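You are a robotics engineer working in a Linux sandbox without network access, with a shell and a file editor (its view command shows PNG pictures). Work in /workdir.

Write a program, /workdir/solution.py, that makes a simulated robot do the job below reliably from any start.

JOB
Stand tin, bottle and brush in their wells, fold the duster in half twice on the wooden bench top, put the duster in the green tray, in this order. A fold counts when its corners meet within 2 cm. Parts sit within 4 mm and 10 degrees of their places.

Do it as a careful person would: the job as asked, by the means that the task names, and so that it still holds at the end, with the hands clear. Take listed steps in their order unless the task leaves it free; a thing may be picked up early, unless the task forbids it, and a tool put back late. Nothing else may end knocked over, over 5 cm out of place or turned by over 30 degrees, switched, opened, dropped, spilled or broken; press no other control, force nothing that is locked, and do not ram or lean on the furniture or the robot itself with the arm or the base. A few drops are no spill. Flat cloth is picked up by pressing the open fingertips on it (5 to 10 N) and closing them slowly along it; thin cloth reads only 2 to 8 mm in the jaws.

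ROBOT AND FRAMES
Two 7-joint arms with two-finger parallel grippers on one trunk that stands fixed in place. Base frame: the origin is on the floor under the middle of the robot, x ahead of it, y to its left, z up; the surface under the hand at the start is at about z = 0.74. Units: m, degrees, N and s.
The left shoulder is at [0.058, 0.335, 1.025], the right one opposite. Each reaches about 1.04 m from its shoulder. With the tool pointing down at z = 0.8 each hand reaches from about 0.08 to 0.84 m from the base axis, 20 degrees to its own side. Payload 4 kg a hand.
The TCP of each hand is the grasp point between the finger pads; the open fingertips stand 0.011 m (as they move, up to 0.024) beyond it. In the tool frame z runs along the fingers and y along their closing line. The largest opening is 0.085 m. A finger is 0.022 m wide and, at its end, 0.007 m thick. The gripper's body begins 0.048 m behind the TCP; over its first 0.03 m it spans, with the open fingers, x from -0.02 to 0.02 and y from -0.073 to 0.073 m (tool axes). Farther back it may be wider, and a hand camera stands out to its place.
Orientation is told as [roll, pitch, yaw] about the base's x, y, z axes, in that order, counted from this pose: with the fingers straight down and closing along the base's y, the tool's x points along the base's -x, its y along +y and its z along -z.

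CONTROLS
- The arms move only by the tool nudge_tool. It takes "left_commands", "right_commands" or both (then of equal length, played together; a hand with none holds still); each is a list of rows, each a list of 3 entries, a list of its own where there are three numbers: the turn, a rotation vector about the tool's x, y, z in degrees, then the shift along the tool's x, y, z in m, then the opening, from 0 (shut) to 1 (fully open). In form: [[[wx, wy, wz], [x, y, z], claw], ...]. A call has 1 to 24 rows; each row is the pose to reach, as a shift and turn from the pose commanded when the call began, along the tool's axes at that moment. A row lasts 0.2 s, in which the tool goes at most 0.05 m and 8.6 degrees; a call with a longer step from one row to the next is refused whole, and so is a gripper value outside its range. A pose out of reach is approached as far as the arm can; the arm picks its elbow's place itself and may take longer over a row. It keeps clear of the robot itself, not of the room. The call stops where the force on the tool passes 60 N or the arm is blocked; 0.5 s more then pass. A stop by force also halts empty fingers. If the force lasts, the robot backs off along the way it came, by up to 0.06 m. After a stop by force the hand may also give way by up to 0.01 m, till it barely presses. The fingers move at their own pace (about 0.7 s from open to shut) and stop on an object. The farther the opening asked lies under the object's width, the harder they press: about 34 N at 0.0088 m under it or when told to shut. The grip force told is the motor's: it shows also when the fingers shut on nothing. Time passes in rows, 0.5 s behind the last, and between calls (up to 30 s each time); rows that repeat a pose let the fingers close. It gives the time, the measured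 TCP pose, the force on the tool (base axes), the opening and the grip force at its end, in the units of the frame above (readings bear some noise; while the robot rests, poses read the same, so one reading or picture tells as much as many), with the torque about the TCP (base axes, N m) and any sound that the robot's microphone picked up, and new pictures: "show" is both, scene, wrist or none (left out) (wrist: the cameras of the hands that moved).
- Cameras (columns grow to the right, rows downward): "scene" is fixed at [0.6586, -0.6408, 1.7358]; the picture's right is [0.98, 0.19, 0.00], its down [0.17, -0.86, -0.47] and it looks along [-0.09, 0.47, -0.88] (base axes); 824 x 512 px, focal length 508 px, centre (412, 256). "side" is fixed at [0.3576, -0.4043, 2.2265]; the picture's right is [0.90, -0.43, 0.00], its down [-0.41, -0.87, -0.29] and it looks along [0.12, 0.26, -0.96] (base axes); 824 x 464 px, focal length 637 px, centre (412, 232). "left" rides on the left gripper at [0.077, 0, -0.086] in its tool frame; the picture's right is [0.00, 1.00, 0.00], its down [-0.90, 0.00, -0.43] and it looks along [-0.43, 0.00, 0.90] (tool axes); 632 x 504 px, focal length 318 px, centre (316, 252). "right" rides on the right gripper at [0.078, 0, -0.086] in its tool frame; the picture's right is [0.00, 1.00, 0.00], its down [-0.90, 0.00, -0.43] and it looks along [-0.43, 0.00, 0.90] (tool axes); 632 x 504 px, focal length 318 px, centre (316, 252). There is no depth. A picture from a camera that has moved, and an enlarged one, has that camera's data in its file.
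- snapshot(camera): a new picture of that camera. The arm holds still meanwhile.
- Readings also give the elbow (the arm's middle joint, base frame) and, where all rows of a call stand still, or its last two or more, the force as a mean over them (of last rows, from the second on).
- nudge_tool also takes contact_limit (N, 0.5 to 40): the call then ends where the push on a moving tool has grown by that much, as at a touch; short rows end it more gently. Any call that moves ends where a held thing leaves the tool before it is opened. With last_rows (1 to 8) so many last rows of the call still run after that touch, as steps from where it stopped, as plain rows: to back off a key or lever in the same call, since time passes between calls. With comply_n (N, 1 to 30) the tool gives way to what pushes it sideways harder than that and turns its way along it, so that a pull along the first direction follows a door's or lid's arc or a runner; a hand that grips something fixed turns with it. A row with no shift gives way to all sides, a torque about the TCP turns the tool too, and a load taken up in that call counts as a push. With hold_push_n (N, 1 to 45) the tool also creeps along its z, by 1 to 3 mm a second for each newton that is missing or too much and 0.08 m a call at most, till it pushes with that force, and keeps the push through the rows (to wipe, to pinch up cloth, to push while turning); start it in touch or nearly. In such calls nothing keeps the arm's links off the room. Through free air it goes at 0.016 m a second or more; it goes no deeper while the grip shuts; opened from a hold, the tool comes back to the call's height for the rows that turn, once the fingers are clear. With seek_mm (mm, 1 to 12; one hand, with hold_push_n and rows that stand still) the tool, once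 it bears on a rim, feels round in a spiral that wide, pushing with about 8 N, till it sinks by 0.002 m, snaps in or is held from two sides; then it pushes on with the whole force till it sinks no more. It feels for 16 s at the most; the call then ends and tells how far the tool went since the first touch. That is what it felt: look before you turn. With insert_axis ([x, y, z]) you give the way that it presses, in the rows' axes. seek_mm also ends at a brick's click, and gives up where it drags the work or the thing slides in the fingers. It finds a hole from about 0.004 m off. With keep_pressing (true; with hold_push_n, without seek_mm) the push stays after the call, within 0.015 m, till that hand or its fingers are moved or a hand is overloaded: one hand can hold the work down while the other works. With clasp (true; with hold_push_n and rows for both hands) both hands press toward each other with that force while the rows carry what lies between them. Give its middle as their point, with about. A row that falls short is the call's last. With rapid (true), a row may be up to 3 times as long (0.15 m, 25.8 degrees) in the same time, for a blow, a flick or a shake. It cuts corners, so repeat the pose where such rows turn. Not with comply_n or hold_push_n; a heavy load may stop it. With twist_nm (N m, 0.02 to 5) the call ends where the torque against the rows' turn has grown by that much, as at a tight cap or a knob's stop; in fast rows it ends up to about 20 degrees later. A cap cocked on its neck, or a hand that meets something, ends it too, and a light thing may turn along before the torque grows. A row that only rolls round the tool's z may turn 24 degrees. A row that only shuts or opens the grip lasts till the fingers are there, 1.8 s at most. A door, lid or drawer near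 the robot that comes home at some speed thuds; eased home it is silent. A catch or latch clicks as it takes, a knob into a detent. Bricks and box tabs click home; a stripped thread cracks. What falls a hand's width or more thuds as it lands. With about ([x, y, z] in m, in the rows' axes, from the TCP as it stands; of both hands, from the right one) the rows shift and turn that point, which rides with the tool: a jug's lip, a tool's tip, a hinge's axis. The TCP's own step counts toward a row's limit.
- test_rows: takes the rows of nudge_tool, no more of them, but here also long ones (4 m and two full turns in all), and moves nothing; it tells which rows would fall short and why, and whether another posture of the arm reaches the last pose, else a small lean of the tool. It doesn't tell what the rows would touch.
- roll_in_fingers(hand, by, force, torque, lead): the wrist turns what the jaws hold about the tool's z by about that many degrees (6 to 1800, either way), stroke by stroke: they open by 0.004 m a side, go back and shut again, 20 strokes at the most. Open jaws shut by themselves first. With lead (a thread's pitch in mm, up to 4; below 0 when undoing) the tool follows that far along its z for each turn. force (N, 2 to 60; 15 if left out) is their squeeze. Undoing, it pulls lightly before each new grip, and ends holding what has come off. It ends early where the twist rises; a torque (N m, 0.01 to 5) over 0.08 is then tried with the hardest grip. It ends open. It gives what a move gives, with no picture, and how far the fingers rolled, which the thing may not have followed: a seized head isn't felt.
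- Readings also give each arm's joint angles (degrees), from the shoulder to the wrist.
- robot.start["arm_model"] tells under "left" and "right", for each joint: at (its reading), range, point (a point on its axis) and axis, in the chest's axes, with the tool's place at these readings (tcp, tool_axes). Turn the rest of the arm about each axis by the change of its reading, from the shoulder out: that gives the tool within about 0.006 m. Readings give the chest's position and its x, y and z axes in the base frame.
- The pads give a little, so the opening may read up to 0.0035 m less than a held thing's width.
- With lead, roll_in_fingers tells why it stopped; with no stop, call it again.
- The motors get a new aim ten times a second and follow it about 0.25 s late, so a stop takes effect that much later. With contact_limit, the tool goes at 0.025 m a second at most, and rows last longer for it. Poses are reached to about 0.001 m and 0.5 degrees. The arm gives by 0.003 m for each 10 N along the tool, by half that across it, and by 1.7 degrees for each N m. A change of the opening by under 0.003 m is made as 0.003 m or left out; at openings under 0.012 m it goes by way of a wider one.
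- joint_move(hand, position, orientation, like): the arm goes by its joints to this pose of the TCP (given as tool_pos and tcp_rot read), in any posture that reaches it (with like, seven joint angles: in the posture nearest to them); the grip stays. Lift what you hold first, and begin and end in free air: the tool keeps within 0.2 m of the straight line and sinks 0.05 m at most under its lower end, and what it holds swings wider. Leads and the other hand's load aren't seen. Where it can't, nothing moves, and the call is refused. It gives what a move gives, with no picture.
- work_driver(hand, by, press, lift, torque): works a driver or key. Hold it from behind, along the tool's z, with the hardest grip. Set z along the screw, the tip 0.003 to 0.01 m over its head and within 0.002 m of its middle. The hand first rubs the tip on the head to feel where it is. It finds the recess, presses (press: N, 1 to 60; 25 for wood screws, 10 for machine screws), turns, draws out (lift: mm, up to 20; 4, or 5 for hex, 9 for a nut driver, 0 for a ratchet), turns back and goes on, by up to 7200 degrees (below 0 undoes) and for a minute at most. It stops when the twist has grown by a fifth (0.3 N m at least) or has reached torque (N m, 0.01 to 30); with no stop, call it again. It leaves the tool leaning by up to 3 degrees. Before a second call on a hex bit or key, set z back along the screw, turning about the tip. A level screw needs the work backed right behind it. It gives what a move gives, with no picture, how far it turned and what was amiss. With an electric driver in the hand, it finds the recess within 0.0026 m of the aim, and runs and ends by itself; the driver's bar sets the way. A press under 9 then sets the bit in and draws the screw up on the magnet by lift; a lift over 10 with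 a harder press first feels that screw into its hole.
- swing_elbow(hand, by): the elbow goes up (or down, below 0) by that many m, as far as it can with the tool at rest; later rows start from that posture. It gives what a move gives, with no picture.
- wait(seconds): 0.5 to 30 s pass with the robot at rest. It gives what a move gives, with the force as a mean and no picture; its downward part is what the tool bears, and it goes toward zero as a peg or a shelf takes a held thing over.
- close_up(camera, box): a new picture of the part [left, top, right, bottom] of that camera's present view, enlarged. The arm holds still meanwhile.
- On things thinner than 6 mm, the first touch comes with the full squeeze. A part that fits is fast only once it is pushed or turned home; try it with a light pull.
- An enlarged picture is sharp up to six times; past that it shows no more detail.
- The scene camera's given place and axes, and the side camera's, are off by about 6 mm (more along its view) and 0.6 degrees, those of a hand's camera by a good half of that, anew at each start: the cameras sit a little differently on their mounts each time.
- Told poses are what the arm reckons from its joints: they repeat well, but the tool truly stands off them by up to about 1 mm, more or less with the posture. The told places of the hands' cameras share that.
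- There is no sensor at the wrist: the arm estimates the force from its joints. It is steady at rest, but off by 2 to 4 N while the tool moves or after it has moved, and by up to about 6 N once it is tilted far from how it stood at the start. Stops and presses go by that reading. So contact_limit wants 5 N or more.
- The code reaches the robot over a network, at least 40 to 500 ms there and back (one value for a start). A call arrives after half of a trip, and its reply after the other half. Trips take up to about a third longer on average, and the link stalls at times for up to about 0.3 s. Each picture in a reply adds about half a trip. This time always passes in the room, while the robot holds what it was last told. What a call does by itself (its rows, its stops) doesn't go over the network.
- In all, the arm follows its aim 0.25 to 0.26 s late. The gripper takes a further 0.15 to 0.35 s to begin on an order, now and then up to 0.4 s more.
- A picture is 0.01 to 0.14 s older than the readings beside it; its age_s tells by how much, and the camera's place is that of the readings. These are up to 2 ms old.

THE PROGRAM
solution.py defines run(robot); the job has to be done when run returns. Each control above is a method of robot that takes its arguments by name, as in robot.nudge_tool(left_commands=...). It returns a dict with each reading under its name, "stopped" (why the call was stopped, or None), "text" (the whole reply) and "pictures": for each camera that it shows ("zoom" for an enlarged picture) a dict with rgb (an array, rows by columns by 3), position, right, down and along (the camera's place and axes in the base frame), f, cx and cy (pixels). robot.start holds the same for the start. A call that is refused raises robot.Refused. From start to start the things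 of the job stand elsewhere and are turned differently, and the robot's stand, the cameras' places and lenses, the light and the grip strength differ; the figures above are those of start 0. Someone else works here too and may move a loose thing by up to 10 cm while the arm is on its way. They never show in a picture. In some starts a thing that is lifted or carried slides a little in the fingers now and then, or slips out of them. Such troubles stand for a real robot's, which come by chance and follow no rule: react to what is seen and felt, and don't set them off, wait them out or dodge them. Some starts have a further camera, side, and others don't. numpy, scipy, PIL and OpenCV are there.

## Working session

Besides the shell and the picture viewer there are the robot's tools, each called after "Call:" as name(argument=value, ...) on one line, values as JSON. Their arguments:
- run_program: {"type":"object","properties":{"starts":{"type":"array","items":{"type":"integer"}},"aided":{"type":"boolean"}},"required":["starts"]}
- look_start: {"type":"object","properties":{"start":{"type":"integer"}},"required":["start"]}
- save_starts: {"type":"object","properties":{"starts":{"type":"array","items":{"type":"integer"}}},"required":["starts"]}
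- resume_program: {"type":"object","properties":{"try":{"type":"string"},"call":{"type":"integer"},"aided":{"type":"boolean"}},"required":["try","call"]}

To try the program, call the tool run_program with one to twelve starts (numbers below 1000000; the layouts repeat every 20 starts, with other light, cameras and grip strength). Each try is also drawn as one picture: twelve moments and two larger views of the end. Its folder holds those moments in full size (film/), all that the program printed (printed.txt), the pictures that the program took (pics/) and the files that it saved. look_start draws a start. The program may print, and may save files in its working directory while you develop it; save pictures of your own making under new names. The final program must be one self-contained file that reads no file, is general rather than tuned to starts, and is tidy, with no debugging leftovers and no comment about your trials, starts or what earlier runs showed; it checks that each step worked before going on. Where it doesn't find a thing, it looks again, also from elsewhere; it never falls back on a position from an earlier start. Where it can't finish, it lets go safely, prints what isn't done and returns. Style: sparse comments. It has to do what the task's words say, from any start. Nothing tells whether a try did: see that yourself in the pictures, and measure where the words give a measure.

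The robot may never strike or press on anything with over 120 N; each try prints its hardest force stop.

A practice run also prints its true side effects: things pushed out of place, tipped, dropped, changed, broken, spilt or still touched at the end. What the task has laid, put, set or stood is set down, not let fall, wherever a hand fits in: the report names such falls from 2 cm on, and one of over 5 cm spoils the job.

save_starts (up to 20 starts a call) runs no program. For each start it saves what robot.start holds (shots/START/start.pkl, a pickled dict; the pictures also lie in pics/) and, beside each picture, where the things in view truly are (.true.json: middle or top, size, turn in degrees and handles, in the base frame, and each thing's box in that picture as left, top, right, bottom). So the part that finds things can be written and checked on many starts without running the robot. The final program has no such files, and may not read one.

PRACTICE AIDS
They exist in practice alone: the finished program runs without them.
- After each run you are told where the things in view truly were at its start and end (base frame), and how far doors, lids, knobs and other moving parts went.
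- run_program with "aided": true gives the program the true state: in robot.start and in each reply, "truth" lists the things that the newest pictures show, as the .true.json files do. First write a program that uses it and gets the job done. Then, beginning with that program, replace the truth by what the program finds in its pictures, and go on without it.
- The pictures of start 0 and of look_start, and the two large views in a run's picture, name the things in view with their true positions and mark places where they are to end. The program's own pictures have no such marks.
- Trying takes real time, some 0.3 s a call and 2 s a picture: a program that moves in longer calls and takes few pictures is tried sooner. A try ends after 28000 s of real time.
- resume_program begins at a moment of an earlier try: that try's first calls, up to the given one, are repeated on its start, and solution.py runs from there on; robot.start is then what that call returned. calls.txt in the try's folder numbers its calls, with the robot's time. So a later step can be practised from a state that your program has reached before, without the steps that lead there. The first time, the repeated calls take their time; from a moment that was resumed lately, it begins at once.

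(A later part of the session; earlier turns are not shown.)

```bash
cd /workdir && cat dev/c.py
```

```text
class Span:
    """The hands on one line of the duster.

    p is the middle between their fingertips and turn the line's bearing from the right hand to the left one. Each
    hand leans toward the other by its splay, and ahead by its tilt; a tilted hand keeps its lower finger on the line.
    """

    def __init__(self, p, turn, half, yaws, splay=(0, 0), tilt=(0, 0), gap=0.0):
        self.p, self.turn, self.half, self.yaws = np.array(p, float), turn, half, yaws
        self.splay, self.tilt, self.gap = splay, np.array(tilt) * np.ones(2), gap

    def but(self, **changes):
        return Span(**{**vars(self), **changes})

    def moved(self, shift):
        return self.but(p=self.p + shift)

    def raised(self, height):
        return self.but(p=at(self.p, BENCH + height))

    @property
    def ahead(self):
        return heading(self.turn + 90)

    def __getitem__(self, hand):
        index, outward = HANDS.index(hand), heading(self.turn) * SIGN[hand]
        pose = Pose(self.p + outward * self.half, self.turn + self.yaws[index],
                    self.ahead * self.tilt[index] - outward * self.splay[index], self.gap)
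        closing = pose.axes[:, 1] * np.sign(pose.axes[:, 1] @ self.ahead)
        return pose.backed(reach(self.gap)).moved(closing * self.gap / 2 * min(self.tilt[index] / 20, 1))

    def drag(self, run=0.21):
        """The way down to this line that draws the hanging duster flat ahead of it."""
        track = (run, 0.163, 0), (run - 0.04, 0.118, 0.3), (0.042, 0.01, 1), (0.028, 0, 1), (0, 0, 1)
        return [self.but(tilt=self.tilt * share).moved(self.ahead * far + Z * high) for far, high, share in track]


class Folding(Stowing):
    """Folding the duster twice and putting it in the tray."""

    def survey_cloth(self, near, z=BENCH + 0.002):
        def found(view):
            self.spot_tray(view)
            self.cloth = find_cloth(view, lambda p: self.on_top(p, -0.005), z)
            if self.cloth and not self.cloth.whole and (view := self.overlook(self.cloth.centre, 0.4)):
                self.cloth = find_cloth(view, lambda p: self.on_top(p, -0.005), z)
            return self.cloth and self.cloth.whole

        if not self.search(near, found):
            raise Trouble('the duster is nowhere to be seen')
        self.dus('seen')
        return self.cloth

    def follow(self, hands, *spans, step=0.02):
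        if len(hands) == 2:
            return self.move_both(*spans, step=step)
        return self.move(hands[0], *(span[hands[0]] for span in spans), step=step)

    def room_along(self, hands, way):
        """The least clearance of the hands on a way and as they let go at its end."""
        end = way[-1].but(gap=0.036)
        return min(self.room(h, [span[h] for span in way] + [end[h], end[h].backed(0.045)]) for h in hands)

    def gather(self, span):
        """Bring the empty hands together over the top."""
        for hand in sorted(HANDS, key=self.is_parked):
            self.play({hand: self.way(hand, span[hand])})

    def has_cloth(self, hands):
        return all(0.0012 < self.width(hand) < 0.012 for hand in hands)

    def pinch(self, hands, span):
        """Press the open fingertips on the cloth and close them along it."""
        self.play({h: [span[h].backed(-0.0017 * i) for i in (1, 2, 3)] for h in hands}, hold_push_n=7.5)
        self.play({h: [self.pose(h).but(gap=gap) for gap in np.linspace(span.gap, 0, 7)[1:]] for h in hands},
                  hold_push_n=7.5)
        self.play({h: [self.pose(h).moved(Z * 0.001 * i) for i in (1, 2, 3)] for h in hands})
        self.dus('pinch')
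        return self.has_cloth(hands)

    def shut(self, hand, span):
        self.play({hand: [span.but(gap=gap)[hand] for gap in np.linspace(span.gap, 0, 7)[1:]] + [span.but(gap=0)[hand]]})
        self.dus('shut')
        return self.has_cloth([hand])

    def lay(self, hands, way, smooth=0.0):
        lost = self.follow(hands, way[0], step=0.025)
        self.dus('hang')
        lost = lost or self.follow(hands, *way[1:])
        if lost: print('LOST', lost)
        self.dus('up')
        end = way[-1].but(gap=0.036)
        self.follow(hands, end.but(gap=0.013), end.but(gap=0.026), end)
        if smooth:
            self.dus('up')
            self.play({h: [end[h].moved(-Z * 0.001)] * 2 for h in hands}, hold_push_n=4)
            self.play({h: [self.pose(h).moved(-end.ahead * smooth * share) for share in (0.3, 0.6, 1)] for h in hands}, hold_push_n=4)
        away = {h: end[h].backed(0.045) if end.tilt.any() else end[h].moved(Z * 0.05 - end.ahead * 0.02) for h in hands}
        self.play({h: self.trace(self.pose(h), [pose], 0.015) + self.trace(pose, [pose.moved(Z * 0.05)]) for h, pose in away.items()})

    def is_bare(self, span, beyond, half):
        """Whether the top is bare over a rectangle that starts at a span's line."""
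        grid = np.stack(np.meshgrid(np.linspace(-half, half, 7), np.linspace(0, beyond, 7), 0), -1).reshape(-1, 3)
        points = span.p + grid @ spin(Z * span.turn).T
        return self.on_top(points, 0.005).all() and not self.on_tray(points, 0.025).any()

    def fold_once(self, cloth, sure):
        """Pinch the middles of two opposite edges, lift the duster by that line and lay it down doubled."""
        left, right = np.mean(cloth.side(3), 0), np.mean(cloth.side(1), 0)
        span = Span((left + right) / 2, bearing(left - right), np.linalg.norm(left - right) / 2 - 0.02, (0, -180), gap=0.04)
        self.gather(span.raised(0.13))
        if not (sure or all(cloth.still_lies(self.look(hand)) for hand in HANDS)):
            return cloth.centre
        self.move_both(span.raised(0.0075))
        self.pinch(HANDS, span.raised(0.0075))
        span = span.but(half=SIDE / 2 - 0.02, gap=0)
        self.move_both(span.raised(0.172), step=0.025)
        x = np.clip(0.55, self.low[0] + 0.22, self.high[0] - 0.17)
        ends = (span.but(p=[x, y, BENCH + 0.006], turn=90) for y in np.arange(-0.2, 0.3, 0.01))
        end = max(ends, key=lambda end: self.is_bare(end, 0.2, 0.165) - abs(end.p[1] - 0.04))
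        self.lay(HANDS, end.drag(), self.P['smooth'])
        return end.p + end.ahead * SIDE / 4

    def ends(self, hand, point, way):
        """How far the duster reaches to either side of a point on it."""
        view, offsets = self.look(hand), np.arange(-0.19, 0.19, 0.001)
        blue = view.has('blue', view.project(at(point, BENCH + 0.002) + offsets[:, None] * way)[None])[0]
        return offsets[blue][[0, -1]] if blue.any() else np.zeros(2)

    def entry(self):
        """The bearing, as near as may be to the right, at which the duster can be drawn in over a bare wall."""
        return min((wrap(self.tray.yaw + side) for side in (0, 90, -90)), key=lambda way: abs(wrap(way + 90)))

    def packet_way(self, span):
        """Where to lay the twice folded duster: before the tray, in line with its way in."""
        entry = self.entry() if abs(self.entry() + 90) < 55 else -90
        wanted, options = self.tray.middle - heading(entry) * 0.2, []
        for x, y, turn in product(np.arange(-0.15, 0.16, 0.03), (0, 0.03, 0.06, 0.1, 0.14, 0.2), range(-30, 31, 10)):
            end = span.but(p=wanted + [x, y, 0], turn=turn).raised(0.011)
            if self.is_bare(end.moved(-end.ahead * 0.06), 0.27, 0.09):
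                options.append((0.1 * np.hypot(x, y) + 2e-4 * abs(turn - entry - 90), end))
        best = (-np.inf, None)
        for cost, end in sorted(options, key=lambda option: option[0])[:60]:
            for tilt in ((15, self.P['tilt']), (15, 20), (5, 20)):
                if best[0] < 0.015 - cost + 3e-4 * sum(tilt):
                    way = end.but(tilt=tilt).drag()
                    merit = min(self.room_along(HANDS, way), 0.015) - cost + 3e-4 * sum(tilt)
                    best = max(best, (merit, way), key=lambda option: option[0])
        end = best[1][-1]
        print('packet', round(best[0], 4), (end.p - wanted) * 1000, end.turn, end.tilt, round(entry))
        return best[1]

    def fold_again(self, cloth, sure):
        """Lift the middle of the first fold till a ridge runs across both layers, and fold along that ridge."""
        P = self.P
        middle = (np.mean(cloth.side(2), 0) + np.mean(cloth.side(0), 0)) / 2
        across = np.cross(unit(cloth.corners[3] - cloth.corners[2]), Z)
        loose, spine = cloth.edge(middle, -across) + across * P['in0'], cloth.edge(middle, across) - across * 0.012
        span = Span((loose + spine) / 2, bearing(across), np.linalg.norm(spine - loose) / 2, (180, -180), (0, 25), gap=0.04)
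        wide = span.but(gap=0.06).raised(P['tip'])
        self.gather({'left': span.raised(0.11)['left'], 'right': wide['right'].backed(0.11)})
        if not (sure or all(cloth.still_lies(self.look(hand)) for hand in HANDS)):
            return cloth.centre
        self.move_both({'left': span.raised(0.012)['left'], 'right': wide['right'].backed(0.055)})
        flat = self.ends('right', loose + across * 0.02, span.ahead)
        self.pinch(['left'], span.raised(0.012))
        span, height = span.but(gap=0), 0.06
        for _ in range(4):
            self.follow(['left'], span.raised(height), step=0.012)
            drawn = self.ends('right', loose + across * 0.02, span.ahead) - flat
            missing = P['take'] - (drawn[0] - drawn[1])
            print('flat', flat * 1000, 'drawn', drawn * 1000, round(height * 1000))
            if missing < 0.004:
                break
            height += min(missing * 0.7, 0.015)
        self.follow(['left'], span.raised(P['tip'] + P['over']), step=0.012)
        self.wrist('right'); self.dus('up')
        wide = wide.moved(span.ahead * (drawn + flat).mean())
        self.follow(['right'], wide)
        self.shut('right', wide)
        span = span.but(half=span.half + P['stretch'])
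        self.move_both(span.raised(0.172), step=0.025)
        way = self.packet_way(span)
        self.lay(HANDS, way)
        return way[-1].p + way[-1].ahead * SIDE / 4

    def tray_end(self, entry, tilt, yaw):
        return Span(self.tray.middle + heading(entry) * 0.067 + Z * 0.009, entry + 90, 0, (yaw, yaw), tilt=tilt)

    def drawn_way(self, span, tilt):
        """The way on which the duster trails behind the hand, over the tray's wall and in."""
        end = self.tray_end(self.entry(), tilt, span.yaws[1])
        outside = np.clip((span.p - end.p) @ end.ahead - 0.05, 0.14, 0.22)
        points = np.r_[np.linspace(span.p, end.p + end.ahead * outside, 8)[1:],
                       np.linspace(end.p + end.ahead * outside, end.p + end.ahead * 0.015, 12)[1:]]
        way, tail = [span.moved(span.ahead * 0.003).raised(self.P['high'])], span.p + span.ahead * 0.09
        for point, share in zip(points, np.linspace(0, 1, len(points)) ** 2):
            tail = point + unit(at(tail - point, 0)) * 0.09
            turn = wrap(bearing(tail - point) - 90) * (1 - share) + end.turn * share
            way.append(span.but(p=point, turn=turn, tilt=span.tilt + (tilt - span.tilt) * share).raised(self.P['high']))
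        return way + [end]

    def hung_way(self, span, side, flip, tilt):
        """The way on which the duster is lifted clear and laid in the tray."""
        end = self.tray_end(self.tray.yaw + side, tilt, 0)
        way = end.but(yaws=(easy_yaw('right', end.p, end.turn + flip) - end.turn,) * 2).drag()
        return [span.but(tilt=0).moved(span.ahead * 0.09).raised(0.19), way[0].moved(Z * 0.02)] + way[1:]

    def tray_way(self, span):
        tilts = (32, 24, 16, 8, 0)
        if abs(self.entry() + 90) < 55 and not self.P.get('hang'):
            ways = [self.drawn_way(span, tilt) for tilt in tilts]
        else:
            ways = [self.hung_way(span, *how) for how in product((0, 90, -90), (0, 180), tilts)]
        way = max(ways, key=lambda way: min(self.room_along(['right'], way), 0.01) + 2e-4 * way[-1].tilt[1])
        print('tray way', len(way), way[-1].tilt, round(self.room_along(['right'], way), 4))
        return way

    def put_away(self, cloth, sure):
        """Slide one finger under the second fold, grip it and take the duster to the tray."""
        hand, P = 'right', self.P
        along = unit(cloth.corners[2] - cloth.corners[1])
        inward = np.cross(Z, along)
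        spot = cloth.edge(cloth.centre, -inward) + inward * P['under']
        span = Span(spot, bearing(along), 0, (0, -180), tilt=40, gap=0.04).raised(0.006)
        self.go(hand, span.moved(Z * 0.08 - inward * 0.04)[hand])
        if not (sure or cloth.still_lies(self.look(hand))):
            return cloth.centre
        self.follow([hand], span.moved(Z * 0.03 - inward * 0.035), span.moved(-inward * 0.028), step=0.03)
        self.follow([hand], span, step=0.006)
        self.shut(hand, span)
        self.lay([hand], self.tray_way(span.but(gap=0)))
        return self.tray.middle

    def duster(self):
        spot = self.cloth.centre if self.cloth else None
        for step, z in ((self.fold_once, 0.002), (self.fold_again, 0.002), (self.put_away, 0.005)):
            spot = step(self.survey_cloth(spot, BENCH + z), True)
        cloth = self.survey_cloth(spot, BENCH + 0.009)
        print('in tray', self.tray.local(cloth.corners)[:, :2].ravel() * 1000)
```

```bash
cd /workdir && cat dev/m.py dev/d.py dev/r5.py
```

```text
from functools import cached_property
from itertools import product

import cv2
import numpy as np
from scipy.ndimage import binary_fill_holes, binary_opening, label
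from scipy.optimize import least_squares, minimize
from scipy.spatial.transform import Rotation

X, Y, Z = np.eye(3)
DOWN = np.diag([-1.0, 1.0, -1.0])
HANDS = ('left', 'right')
SIGN = {'left': 1, 'right': -1}
JAWS = 0.085
BENCH = 0.74
SIDE = 0.315
SAFE = 0.89
HOVER = 0.1
TOP_SIZE = np.array([0.472, 0.848])


def unit(v):
    v = np.asarray(v, float)
    return v / np.linalg.norm(v)


def heading(degrees):
    return np.array([np.cos(np.radians(degrees)), np.sin(np.radians(degrees)), 0.0])


def bearing(v):
    return float(np.degrees(np.arctan2(v[1], v[0])))


def wrap(degrees, period=360):
    return (degrees + period / 2) % period - period / 2


def at(p, z):
    return np.array([p[0], p[1], z], float)


def spin(rotvec):
    return Rotation.from_rotvec(rotvec, degrees=True).as_matrix()


def azimuth(hand, p):
    return bearing(np.asarray(p) - [0.06, 0.33 * SIGN[hand], 0])


class Pose:
    """A hand's place, its yaw, the lean of its fingers (degrees, toward a level direction) and its opening."""
    FIELDS = ('p', 'yaw', 'lean', 'gap')

    def __init__(self, p, yaw, lean=(0, 0, 0), gap=JAWS):
        self.p, self.yaw, self.lean, self.gap = np.array(p, float), yaw, np.array(lean, float), gap

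    def but(self, **changes):
        return Pose(**{**{k: getattr(self, k) for k in self.FIELDS}, **changes})

    def moved(self, shift):
        return self.but(p=self.p + shift)

    def backed(self, distance):
        return self.moved(-distance * self.axes[:, 2])

    def toward(self, other, t):
        return Pose(*(getattr(self, k) * (1 - t) + getattr(other, k) * t for k in self.FIELDS))

    @cached_property
    def axes(self):
        return spin(np.cross(self.lean, Z)) @ spin(Z * self.yaw) @ DOWN


class Arms:
    def __init__(self, robot):
        self.robot = robot
        self.state = dict(robot.start)
        self.gap = {h: JAWS if self.state[h + '_gripper_force'] < 5 else 0.0 for h in HANDS}

    def call(self, name, **arguments):
        reply = getattr(self.robot, name)(**arguments)
        self.state.update(reply)
        return reply

    def width(self, hand):
        return self.state[hand + '_width']

    def pose(self, hand):
        p = np.array(self.state[hand + '_tool_pos'])
        axes = Rotation.from_euler('xyz', self.state[hand + '_tcp_rot'], degrees=True).as_matrix() @ DOWN
        level = at(axes[:, 2], 0)
        size = np.linalg.norm(level)
        lean = level / max(size, 1e-9) * np.degrees(np.arctan2(size, -axes[2, 2]))
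        yaw = bearing(-(spin(np.cross(lean, Z)).T @ axes)[:, 0])
        rough = azimuth(hand, p) + SIGN[hand] * (180 - self.state[hand + '_joint angles'][6])
        return Pose(p, rough + wrap(yaw - rough), lean, self.gap[hand])

    def is_at(self, hand, pose):
        now = self.pose(hand)
        return np.linalg.norm(now.p - pose.p) < 0.01 and np.linalg.norm(now.axes - pose.axes) < 0.1

    def trace(self, start, poses, step=0.045, turn=8.0):
        rows = []
        for end in poses:
            angle = abs(end.yaw - start.yaw) + np.linalg.norm(end.lean - start.lean)
            count = max(1, int(np.ceil(max(np.linalg.norm(end.p - start.p) / step, angle / turn))))
            rows += [start.toward(end, (i + 1) / count) for i in range(count)]
            start = end
        return rows

    def commands(self, hand, rows):
        now = self.pose(hand)
        back = now.axes.T
        return [[Rotation.from_matrix(back @ row.axes).as_rotvec(degrees=True).tolist(),
                 (back @ (row.p - now.p)).tolist(), float(np.clip(row.gap / JAWS, 0, 1))] for row in rows]

    def play(self, tracks, **options):
        count = max(map(len, tracks.values()))
        tracks = {h: rows + rows[-1:] * (count - len(rows)) for h, rows in tracks.items()}
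        for first in range(0, count, 24):
            part = {h: rows[first:first + 24] for h, rows in tracks.items()}
            commands = {h + '_commands': self.commands(h, rows) for h, rows in part.items()}
            self.gap.update({h: rows[-1].gap for h, rows in part.items()})
            stopped = self.call('nudge_tool', **commands, **options)['stopped']
            if stopped:
                return stopped
        return None

    def move(self, hand, *poses, step=0.045, turn=8.0, **options):
        return self.play({hand: self.trace(self.pose(hand), poses, step, turn)}, **options)

    def move_both(self, *pairs, step=0.045):
        tracks = {h: [] for h in HANDS}
        last = {h: self.pose(h) for h in HANDS}
        for pair in pairs:
            count = max(len(self.trace(last[h], [pair[h]], step)) for h in HANDS)
            for h in HANDS:
                tracks[h] += [last[h].toward(pair[h], (i + 1) / count) for i in range(count)]
            last = pair
        return self.play(tracks)

    def snap(self, camera):
        return self.call('snapshot', camera=camera)['pictures'][camera]

import traceback,time,os,re
_log=open('log.txt','w')
np.set_printoptions(precision=1,suppress=True,linewidth=200)
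def print(*a):
    _log.write(' '.join(str(x) for x in a)+'\n'); _log.flush()
NAME={'tin':'polish tin','bottle':'oil bottle','brush':'track brush'}
def variant(): return int(re.search(r'start(\d+)', os.getcwd()).group(1))//20
def thing(a,name): return next((t for t in a.state.get('truth',[]) if t['name']==name),None)
def note(a,tag,item,hand):
    t=thing(a,NAME[item.name]); p=a.pose(hand); g=thing(a,'green tray')
    s=f"{a.state['time']:.0f}s {tag} w{a.width(hand)*1000:.1f} F{np.round(a.state[hand+'_wrist_force']).astype(int)}"
    if t:
        c=np.array(t['centre']); s+=f" inhand{(c-p.p)@p.axes*1000} tilt{t['tilt']} z{(t['foot_top_z'][0]-BENCH)*1000:.0f}"
        if g: s+=f" well{(c-Tray(*g['centre'][:2],g['yaw']).well(item))[:2]*1000} tray{(a.tray.origin-g['centre'])[:2]*1000}"
    if tag=='seek': s+=' '+' '.join(l for l in a.state['text'].split('\n') if not l.startswith(('left_','right_','time','chest')))[:300]
    print(s)
Workplace.note=note
def dus(a,tag=''):
    t=thing(a,'duster') or (tag=='seen' and getattr(a,'ld',None)); s=f"{a.state['time']:.0f}s {tag} w{a.width('left')*1000:.1f}/{a.width('right')*1000:.1f}"
    if tag=='seen': s=f"{a.state['time']:.0f}s seen {a.cloth.size*1000} {a.cloth.fill:.2f} yaw{a.cloth.yaw:.0f}"
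    if tag=='down': s+=' z'+' '.join('%.1f'%((a.pose(h).backed(-reach(a.width(h))).p[2]-BENCH)*1000) for h in HANDS)
    if t and tag.split()[0] in('seen','hang','up'):
        C=np.array(t['own_corners']); D=lambda i,j: round(1000*np.linalg.norm(C[i]-C[j])); V=lambda i,j:'(%d %d %d)'%tuple(np.round((C[i]-C[j])*1000))
        s+=f" top{(t['top_z']-.74)*1000:.0f}"
        if D(0,1)<100: s+=f" MAX {max(D(i,j) for i in range(4) for j in range(4))} 0-3{V(0,3)} 1-2{V(1,2)} 3-2{V(3,2)}"
        elif D(0,3)<100: s+=f" 0-3{V(0,3)} 1-2{V(1,2)} len {D(0,1)} {D(3,2)}"
    if tag=='hang' and not t: return
    if tag=='seen' and a.cloth.size.max()<0.22: v=a.last_view; c=v.project(a.cloth.centre).astype(int); a.call('close_up',camera=a.last_hand,box=[int(max(c[0]-100,0)),int(max(c[1]-80,0)),int(c[0]+100),int(c[1]+80)])
    print(s)
Workplace.dus=dus

import pickle
_look=Workplace.look
def look(a,hand):
    pic=a.snap(hand)
    if 'truth' in a.state and 0:
        d={k:v for k,v in pic.items() if k!='rgb'}; d['jpg']=cv2.imencode('.png',pic['rgb'])[1]
        a.dump=getattr(a,'dump',0)+1
        pickle.dump(dict(pic=d,mount=a.mount[hand],gains=a.gains[hand],truth=a.state['truth'],hand=hand,time=a.state['time'],seated=[i.name for i in a.seated],width=a.width(hand),
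          tray=a.tray and (*a.tray.origin[:2],a.tray.yaw),low=a.low,high=a.high),open('look%03d.pkl'%a.dump,'wb'))
    a.ld=thing(a,'duster'); a.last_hand=hand; a.last_view=View(pic,a.mount[hand],a.gains[hand]); return a.last_view
Workplace.look=look
_play=Arms.play
def play(a,tracks,**o):
    r=_play(a,tracks,**o)
    for h,rows in tracks.items():
        e=np.linalg.norm(a.pose(h).p-rows[-1].p); ang=np.degrees(Rotation.from_matrix(a.pose(h).axes.T@rows[-1].axes).magnitude())
        if not o and (r or e>0.007 or ang>2.5):
            print('OFF',f"{a.state['time']:.0f}s",h,round(e*1000),round(ang),rows[-1].p*1000,round(rows[-1].yaw),rows[-1].lean,a.state[h+'_joint angles'],' '.join(l for l in a.state['text'].split('\n') if not l.startswith(('left_','right_','time','chest')) and 'allow a turn' not in l)[:200])
    return r
Arms.play=play
def zoom(a,p,r=0.2,cam='scene'):
    if not hasattr(a,'scene'): a.scene=View(a.snap(cam))
    v=a.scene; c=v.project(p); s=r*v.focal/np.linalg.norm(p-v.place)
    a.call('close_up',camera=cam,box=[int(max(0,c[0]-s)),int(max(0,c[1]-s*.8)),int(min(824,c[0]+s)),int(min(512,c[1]+s*.8))])

def wrist(a,h): a.call('close_up',camera=h,box=[176,180,456,404])
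Workplace.wrist=wrist
def run(robot):
    a=Folding(robot); k=variant()%6
    a.P=dict(in0=0.018,stretch=0.001,tilt=35,take=0.042,tip=0.014,over=0.002,under=0.009,smooth=0.006,high=0.045)
    V=[{},dict(take=0.036,tip=0.011,smooth=0.008),dict(take=0.046,tip=0.018,smooth=0.004),dict(in0=0.028,high=0.06),dict(take=0.046,tip=0.008,under=0.013),dict(in0=0.04,smooth=0.008,under=0.013)][k]; a.P.update(V); print(V)
    try:
        a.begin()
        a.duster()
    except Exception: print(traceback.format_exc())
```

```bash
cd /workdir && cat dev/j.py
```

```text
class Trouble(Exception):
    pass


def reach(gap):
    """How far the fingertips stand beyond the TCP at this opening."""
    return np.sqrt(0.0573 ** 2 - (gap / 2 - 0.005) ** 2) - 0.0328


def hand_spheres(pose):
    half, tip = pose.gap / 2, reach(pose.gap)
    side = [[x, half + 0.004, tip - z, 0.005] for x in (-0.007, 0.007) for z in (0.004, 0.016, 0.028)]
    side += [[0, half + 0.014, tip - 0.042, 0.016], [0, 0.044 + half / 4, -0.06, 0.02], [0.085, 0.018, -0.105, 0.028]]
    body = [[0, 0, -0.074, 0.026], [0.05, 0, -0.14, 0.035], [-0.055, 0, -0.115, 0.026]]
    body += [[0, 0, -z, 0.048] for z in (0.12, 0.17, 0.23, 0.3)]
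    spheres = np.r_[side, np.array(side) * [1, -1, 1, 1], body]
    return pose.p + spheres[:, :3] @ pose.axes.T, spheres[:, 3]


def within_reach(hand, pose):
    arm = pose.p - 0.309 * pose.axes[:, 2] - [0.058, 0.335 * SIGN[hand], 1.025]
    return (0.28 < np.linalg.norm(arm) < 0.718 and pose.lean @ unit(arm) > -16
            and abs(pose.yaw - bearing(arm) - 180 * SIGN[hand]) < 135)


def easy_yaw(hand, p, yaw, period=360):
    """The turn, equal to yaw but for whole periods, that lies nearest the middle of the wrist's range."""
    middle = azimuth(hand, p) + 180 * SIGN[hand]
    return middle + wrap(yaw - middle, period)


class Workplace(Arms):
    """The arms with their cameras and what these have seen."""

    def __init__(self, robot):
        super().__init__(robot)
        self.items, self.seated, self.tray, self.cloth = job_items(), [], None, None
        self.mount, self.gains = {}, {}

    def begin(self):
        views = []
        for hand in HANDS:
            picture = self.state['pictures'][hand]
            self.mount[hand] = camera_mount(picture, self.pose(hand), self.width(hand))
            self.gains[hand] = white_balance(View(picture, self.mount[hand]))
            views.append(View(picture, self.mount[hand], self.gains[hand]))
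        self.low, self.high = find_bench(views)
        for hand in HANDS:
            if self.state[hand + '_joint angles'][1] < 0:
                self.unwind(hand)
        self.move_both({h: self.lookout(h, self.station(0.24 * SIGN[h])) for h in HANDS})
        views += [self.look(hand) for hand in HANDS]
        self.low, self.high = find_bench(views)
        for view in views:
            self.spot_tray(view)
            self.spot_items(view)
        cloths = [find_cloth(view, self.on_top, BENCH) for view in views]
        self.cloth = max(filter(None, cloths), key=lambda cloth: cloth.size.prod() * cloth.fill, default=None)

    def unwind(self, hand):
        """Bring an arm into its usual posture, high over the top."""
        print('unwind', hand, self.state[hand + '_joint angles'])
        now = self.pose(hand)
        if now.p[2] < 0.98:
            self.move(hand, now.but(p=at(now.p, 1.0)))
        self.call('joint_move', hand=hand, position=[0.36, 0.3 * SIGN[hand], 1.1], orientation=[0, 0, 180],
                  like=[0, 5, 0, 100, 0, 75, 0])

    def station(self, y):
        return np.array([self.high[0] - 0.21, (self.low[1] + self.high[1]) / 2 + y, BENCH])

    def lookout(self, hand, spot, height=0.35):
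        return Pose(at(spot - X * 0.055, BENCH + height), 180 * SIGN[hand], X * 10)

    def look(self, hand):
        return View(self.snap(hand), self.mount[hand], self.gains[hand])

    def search(self, near, found):
        """Look from over a spot, then from other places, till found accepts a picture."""
        spots = [] if near is None else [near, near + [-0.06, 0.06, 0], near - [0.03, 0.08, 0]]
        spots += [self.station(y) - X * back for back in (0, 0.12) for y in (0.26, 0, -0.26)]
        views = (self.overlook(spot, 0.4 if index else 0.35) for index, spot in enumerate(spots))
        return any(view and found(view) for view in views)

    def overlook(self, spot, height):
        spot = at([min(spot[0], self.high[0] - 0.15), spot[1]], BENCH)
        for hand in sorted(HANDS, key=lambda h: np.linalg.norm(self.pose(h).p - spot) + 0.2 * self.is_parked(h)):
            pose = self.lookout(hand, spot, height)
            if within_reach(hand, pose):
                self.go(hand, pose)
                return self.look(hand)
        return None

    def on_top(self, points, margin=0.0):
        return ((points[..., :2] > self.low + margin) & (points[..., :2] < self.high - margin)).all(-1)

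    def on_tray(self, points, margin=0.0):
        return (abs(self.tray.local(points)[..., :2]) < Tray.HALF + margin).all(-1)

    def ground(self, p):
        """The height of what a thing would stand on there; None off the wooden top."""
        if self.tray and self.on_tray(p):
            return BENCH + (Tray.DECK if self.tray.local(p)[0] > 0.062 else Tray.FLOOR)
        return BENCH if self.on_top(p, -0.01) else None

    def spot_tray(self, view):
        tray = find_tray(view, [item for item in self.items if item not in self.seated], self.tray)
        self.tray = tray or self.tray
        for item in self.seated:
            item.foot = self.tray.well(item)
        return tray is not None

    def spot_items(self, view, sought=None):
        """Note where the loose items are; tells whether the sought one is among them."""
        seen = []
        for item in self.items:
            if item not in self.seated:
                score, foot, axis = item.find(view, self.ground, item is sought)
                if score > (0.62 if item is sought else 0.68):
                    item.foot, item.axis = foot, axis
                    seen.append(item)
        return sought in seen

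    def clearance(self, centres, radii, skip=None):
        """The least distance of these spheres from the wall, the things on the top and those beside it."""
        beside = np.maximum(centres[:, 1] - self.high[1], self.low[1] - centres[:, 1])
        gaps = [self.high[0] - centres[:, 0]]
        for start, height in ((0.03, 0.03), (0.1, 0.125)):
            gaps.append(np.hypot(np.maximum(start - beside, 0), np.maximum(centres[:, 2] - BENCH - height, 0)))
        gaps += [item.distance(centres) for item in self.items if item is not skip and item.foot is not None]
        return (np.min(gaps, 0) - radii).min()

    def room(self, hand, poses, skip=None):
        """The hand's least clearance in these poses; far below zero where the arm can't take them."""
        if not all(within_reach(hand, pose) for pose in poses):
            return -1
        return min(self.clearance(*hand_spheres(pose), skip) for pose in poses)

    def parked(self, hand):
        return Pose([0.33, 0.55 * SIGN[hand], 1.0], 200 * SIGN[hand])

    def is_parked(self, hand):
        return np.linalg.norm(self.pose(hand).p - self.parked(hand).p) < 0.05

    def way(self, hand, pose):
        """Rows that take the empty hand to a pose over the things on the top."""
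        now = self.pose(hand)
        if np.linalg.norm(now.p - pose.p) < 0.03 and abs(now.yaw - pose.yaw) < 10:
            return self.trace(now, [pose])
        return self.trace(now, [p.but(p=at(p.p, max(p.p[2], SAFE))) for p in (now, pose)] + [pose])

    def go(self, hand, pose):
        """Move one empty hand, with the other one out of its way."""
        other = HANDS[hand == 'left']
        for again in (False, True):
            for h in (other, hand):
                if self.state[h + '_joint angles'][5] < 0 or again and h == hand:
                    self.unwind(h)
            tracks = {hand: self.way(hand, pose)}
            if not self.is_parked(other):
                tracks[other] = self.way(other, self.parked(other))
                wait = max(len(tracks[other]) - len(tracks[hand]) + 3, 3)
                tracks[hand] = [self.pose(hand)] * wait + tracks[hand]
            self.play(tracks)
            if self.is_at(hand, pose):
                return True
        return False


class Grip:
    """How a hand holds an item: its lean toward its camera's side and the item's foot in the tool's axes."""

    def __init__(self, hand, item, tilt, offset):
        self.hand, self.item, self.tilt, self.offset = hand, item, tilt, offset

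    @classmethod
    def standing(cls, hand, item, tilt):
        sin, cos = np.sin(np.radians(tilt)), np.cos(np.radians(tilt))
        bite = min(item.height / 6, 0.012)
        up = item.tip + 0.011 * sin + bite * cos
        return cls(hand, item, tilt, np.array([-up * sin, 0, up * cos + reach(2 * item.radius) - bite]))

    @classmethod
    def lying(cls, hand, item, tilt):
        sin, cos = np.sin(np.radians(tilt)), np.cos(np.radians(tilt))
        along, under = item.height * 0.42, min(item.radius - 0.003 - 0.011 * sin, 0.008)
        return cls(hand, item, tilt, np.array([along * cos + under * sin, 0,
                                               along * sin - under * cos + reach(2 * item.radius)]))

    def pose(self, foot, yaw, spare=-0.005):
        pose = Pose(foot, yaw, -heading(yaw) * self.tilt, 2 * (self.item.radius + spare))
        return pose.moved(-pose.axes @ self.offset)

    def way_in(self, foot, yaw, spare):
        return [self.pose(foot, yaw, spare).backed(back) for back in (0, 0.035, 0.07, HOVER)]


class Stowing(Workplace):
    """Standing the tin, the bottle and the brush in their wells."""

    def best_yaw(self, grip, foot, spare, wanted=None):
        yaws = azimuth(grip.hand, foot) + SIGN[grip.hand] * np.arange(50, 311, 10)
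        wanted = yaws.mean() if wanted is None else wanted
        return max((min(self.room(grip.hand, grip.way_in(foot, yaw, spare), grip.item), 0.018)
                    - 2e-5 * abs(yaw - wanted), yaw) for yaw in yaws)

    def free_spots(self, item, near):
        """Level places, nearest first, where an item can be set down."""
        grid = np.stack(np.meshgrid(np.arange(0.3, 0.8, 0.04), np.arange(-0.5, 0.5, 0.04), BENCH), -1).reshape(-1, 3)
        spots = [p for p in grid[self.on_top(grid, 0.06) & ~self.on_tray(grid, 0.06)] if not self.cloth
                 or (abs((p - self.cloth.centre) @ self.cloth.axes)[:2] > self.cloth.size / 2 + 0.03).any()]
        spots += [self.tray.point([x, y, Tray.FLOOR]) for x in (-0.08, -0.02) for y in (-0.04, 0.04)]
        spots = [p for p in spots if self.clearance(p[None] + Z * 0.02, 0.06, item) > 0]
        return sorted(spots, key=lambda p: np.linalg.norm(p - near))

    def take(self, grip, yaw):
        """Come up to an item by stages, checking that it is still where it was seen, and grip it."""
        hand, item = grip.hand, grip.item

        def pose():
            turn = yaw if item.upright else yaw + wrap(bearing(item.axis) - yaw)
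            return grip.pose(item.foot, turn, 0.01)

        for move, back in ((self.go, HOVER), (self.move, 0.045)):
            move(hand, pose().backed(back))
            foot, axis = item.foot, item.axis
            if not self.spot_items(self.look(hand), item):
                item.foot = None
            if item.foot is None or np.linalg.norm(item.foot - foot) > 0.01 or item.axis @ axis < 0.95:
                self.move(hand, self.pose(hand).backed(HOVER - back))
                return False
        self.move(hand, pose().backed(0.03), pose(), step=0.015)
        self.play({hand: [pose().but(gap=2 * item.radius + g / 1000) for g in (12, 6, 1, -4, -10, -10, -10)]})
        self.note('gripped', item, hand)
        if self.holds(grip):
            return True
        self.let_go(grip)
        return False

    def holds(self, grip):
        return abs(self.width(grip.hand) - 2 * grip.item.radius + 0.0005) < 0.004

    def let_go(self, grip):
        pose = self.pose(grip.hand).but(gap=2 * grip.item.radius + 0.01)
        self.play({grip.hand: [pose.but(gap=pose.gap - 0.006), pose, pose]})
        self.move(grip.hand, pose.backed(0.03), step=0.015)
        self.move(grip.hand, pose.backed(HOVER))

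    def carry(self, grip, goal, goal_yaw):
        """Take an item to just over goal, no higher than the things in between require."""
        hand, item, now = grip.hand, grip.item, self.pose(grip.hand)
        foot = now.p + now.axes @ grip.offset
        count = int(max(np.linalg.norm(goal - foot) / 0.03, abs(goal_yaw - now.yaw) / 7)) + 2
        share = np.linspace(0, 1, count)
        base = BENCH + (0 if item.upright else item.radius)

        def route(moved, turned):
            return [(at(foot + (goal - foot) * m, base), now.yaw + (goal_yaw - now.yaw) * t) for m, t in zip(moved, turned)]

        steps = max((route(share, share), route(np.minimum(share * 1.5, 1), np.maximum(share * 1.5 - 0.5, 0))),
                    key=lambda r: sum(within_reach(hand, grip.pose(p + Z * 0.04, yaw)) for p, yaw in r))

        def clear(index, lift):
            p, yaw = steps[index]
            axis = Z if item.upright else heading(yaw)
            body = p + Z * lift + axis * np.linspace(item.radius * 0.7, item.height, 4)[:, None]
            spheres = hand_spheres(grip.pose(p + Z * lift, yaw, 0))
            room = min(self.clearance(*spheres, item), self.clearance(body, item.radius, item))
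            return room > (0.012 if 1 < index < count - 2 else 0.004)

        needed = [next((lift for lift in (0.04, 0.06, 0.08, 0.1) if clear(i, lift)), 0.12) for i in range(count)]
        poses = [grip.pose(p + Z * max(needed[max(i - 1, 0):i + 2]), yaw) for i, (p, yaw) in enumerate(steps)]
        return not self.move(hand, *poses, grip.pose(at(goal, base + 0.04), goal_yaw), step=0.035) and self.holds(grip)

    def lower(self, grip, goal, yaw):
        """Go down on goal till the item touches; gives how far over goal it then is."""
        self.move(grip.hand, grip.pose(goal + Z * 0.03, yaw), step=0.02)
        self.move(grip.hand, grip.pose(goal - Z * 0.003, yaw), step=0.005, contact_limit=6)
        self.note('touch', grip.item, grip.hand)
        return self.pose(grip.hand).p[2] - grip.pose(goal, yaw).p[2]

    def set_down(self, grip, spots):
        """Put the held item on the first of these spots that has room for the hand."""
        for spot in spots:
            goal = spot + Z * (0 if grip.item.upright else grip.item.radius)
            merit, yaw = self.best_yaw(grip, goal, 0.005, self.pose(grip.hand).yaw)
            if merit > 0.008:
                if self.carry(grip, goal, yaw):
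                    self.lower(grip, goal, yaw)
                return

    def insert(self, grip):
        hand, item = grip.hand, grip.item
        for _ in range(3):
            well = self.tray.well(item)
            merit, yaw = self.best_yaw(grip, well, 0.005, self.pose(hand).yaw)
            if merit < -0.003 or not self.carry(grip, well, yaw):
                return False
            if not self.spot_tray(self.look(hand)):
                self.move(hand, self.pose(hand).moved(Z * 0.1))
                if not self.spot_tray(self.look(hand)):
                    return False
            elif np.linalg.norm(self.tray.well(item) - well) < 0.008:
                return self.seat(grip, self.tray.well(item), yaw)
        return False

    def seat(self, grip, well, yaw):
        hand, home = grip.hand, grip.pose(well, yaw)
        if self.lower(grip, well, yaw) > 0.003 and self.holds(grip):
            self.move(hand, home.moved(-Z * 0.003), step=0.004, contact_limit=6)
            self.note('again', grip.item, hand)
        if self.pose(hand).p[2] > home.p[2] + 0.011 and self.holds(grip):
            self.play({hand: [self.pose(hand)] * 3}, hold_push_n=9, seek_mm=5, insert_axis=(-Z @ home.axes).tolist())
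            self.note('seek', grip.item, hand)
        return self.pose(hand).p[2] < home.p[2] + 0.013

    def sits(self, item, view):
        well = self.tray.well(item)
        score, foot, _ = item.confirm(view, well, Tray.DECK - Tray.FLOOR)
        print('sits', round(score, 2), (foot - well) * 1000)
        return score > 0.55 and np.linalg.norm(foot - well) < 0.004

    def locate(self, item, view):
        """Whether a picture shows the item, be it in its well or elsewhere."""
        if self.spot_tray(view) and self.sits(item, view):
            item.foot, item.axis = self.tray.well(item), Z
            self.seated.append(item)
        return item in self.seated or self.spot_items(view, item)

    def move_standing(self, item):
        """Take a standing item to its well, or into the tray first where no one grip serves both ends."""
        options = []
        for hand, tilt in product(HANDS, (0, 12, 22, 30, 37, 44)):
            grip = Grip.standing(hand, item, tilt)
            take, yaw = self.best_yaw(grip, item.foot, 0.01)
            cost = 1.5e-4 * tilt + 0.003 * (hand == 'left')
            if take > -0.005:
                put, _ = self.best_yaw(grip, self.tray.well(item), 0.005, yaw)
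                options.append((min(take, put) - cost, True, grip, yaw))
                if not self.on_tray(item.foot):
                    put, _ = self.best_yaw(grip, self.tray.middle, 0.005, yaw)
                    options.append((min(take, put) - cost - 0.011, False, grip, yaw))
        if not options:
            raise Trouble(f'no hand gets at the {item.name}')
        merit, direct, grip, yaw = max(options, key=lambda option: option[0])
        print(item.name, grip.hand, grip.tilt, round(yaw), round(merit, 4), direct)
        if not self.take(grip, yaw):
            return
        if not (direct and self.insert(grip)) and self.holds(grip):
            self.set_down(grip, [self.tray.middle] + self.free_spots(item, self.tray.middle))
        self.finish_move(grip)

    def finish_move(self, grip):
        item = grip.item
        self.let_go(grip)
        item.foot = None
        self.locate(item, self.look(grip.hand))
        self.note('let go', item, grip.hand)

    def move_lying(self, item):
        """Stand a lying item up, or first turn it where the hand can't come from its top end."""
        options = []
        for hand, tilt in product(HANDS, (50, 0)):
            grip = Grip.lying(hand, item, tilt)
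            yaw = easy_yaw(hand, item.foot, bearing(item.axis))
            room = self.room(hand, grip.way_in(item.foot, yaw, 0.01), item)
            options.append((min(room, 0.012) + 1.8e-4 * tilt - 1e-5 * abs(yaw - easy_yaw(hand, item.foot, 0, 1)), grip, yaw))
        merit, grip, yaw = max(options, key=lambda option: option[0])
        print(item.name, 'lying', grip.hand, grip.tilt, round(yaw), round(merit, 4))
        if merit < -0.005:
            raise Trouble(f'no hand gets at the fallen {item.name}')
        if not self.take(grip, yaw):
            return
        hand, spots = grip.hand, self.free_spots(item, item.foot)
        if grip.tilt:
            grip = Grip(hand, item, grip.tilt - 90, grip.offset)
            high = self.pose(hand).moved(Z * 0.07)
            item.axis = Z
            if not self.move(hand, high, high.but(lean=grip.pose(item.foot, high.yaw).lean), step=0.03):
                self.set_down(grip, spots)
        else:
            for spot in [item.foot - Z * item.radius] + spots:
                goal, yaw = spot + Z * item.radius, azimuth(hand, spot) + 180 * SIGN[hand]
                if self.room(hand, Grip.lying(hand, item, 50).way_in(goal, yaw, 0.01) + [grip.pose(goal, yaw)], item) > 0.02:
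                    if self.carry(grip, goal, yaw):
                        self.lower(grip, goal, yaw)
                    break
        self.finish_move(grip)

    def stand(self, item):
        near = None
        for _ in range(12):
            if not self.tray and not self.search(self.station(-0.26), self.spot_tray):
                raise Trouble('the tray is nowhere to be seen')
            if item.foot is None and not self.search(near, lambda view: self.locate(item, view)):
                raise Trouble(f'the {item.name} is nowhere to be seen')
            if item in self.seated:
                return
            (self.move_standing if item.upright else self.move_lying)(item)
            near = min((self.pose(hand) for hand in HANDS), key=lambda pose: pose.p[2]).backed(-HOVER).p
        raise Trouble(f'the {item.name} does not stand in its well')
```

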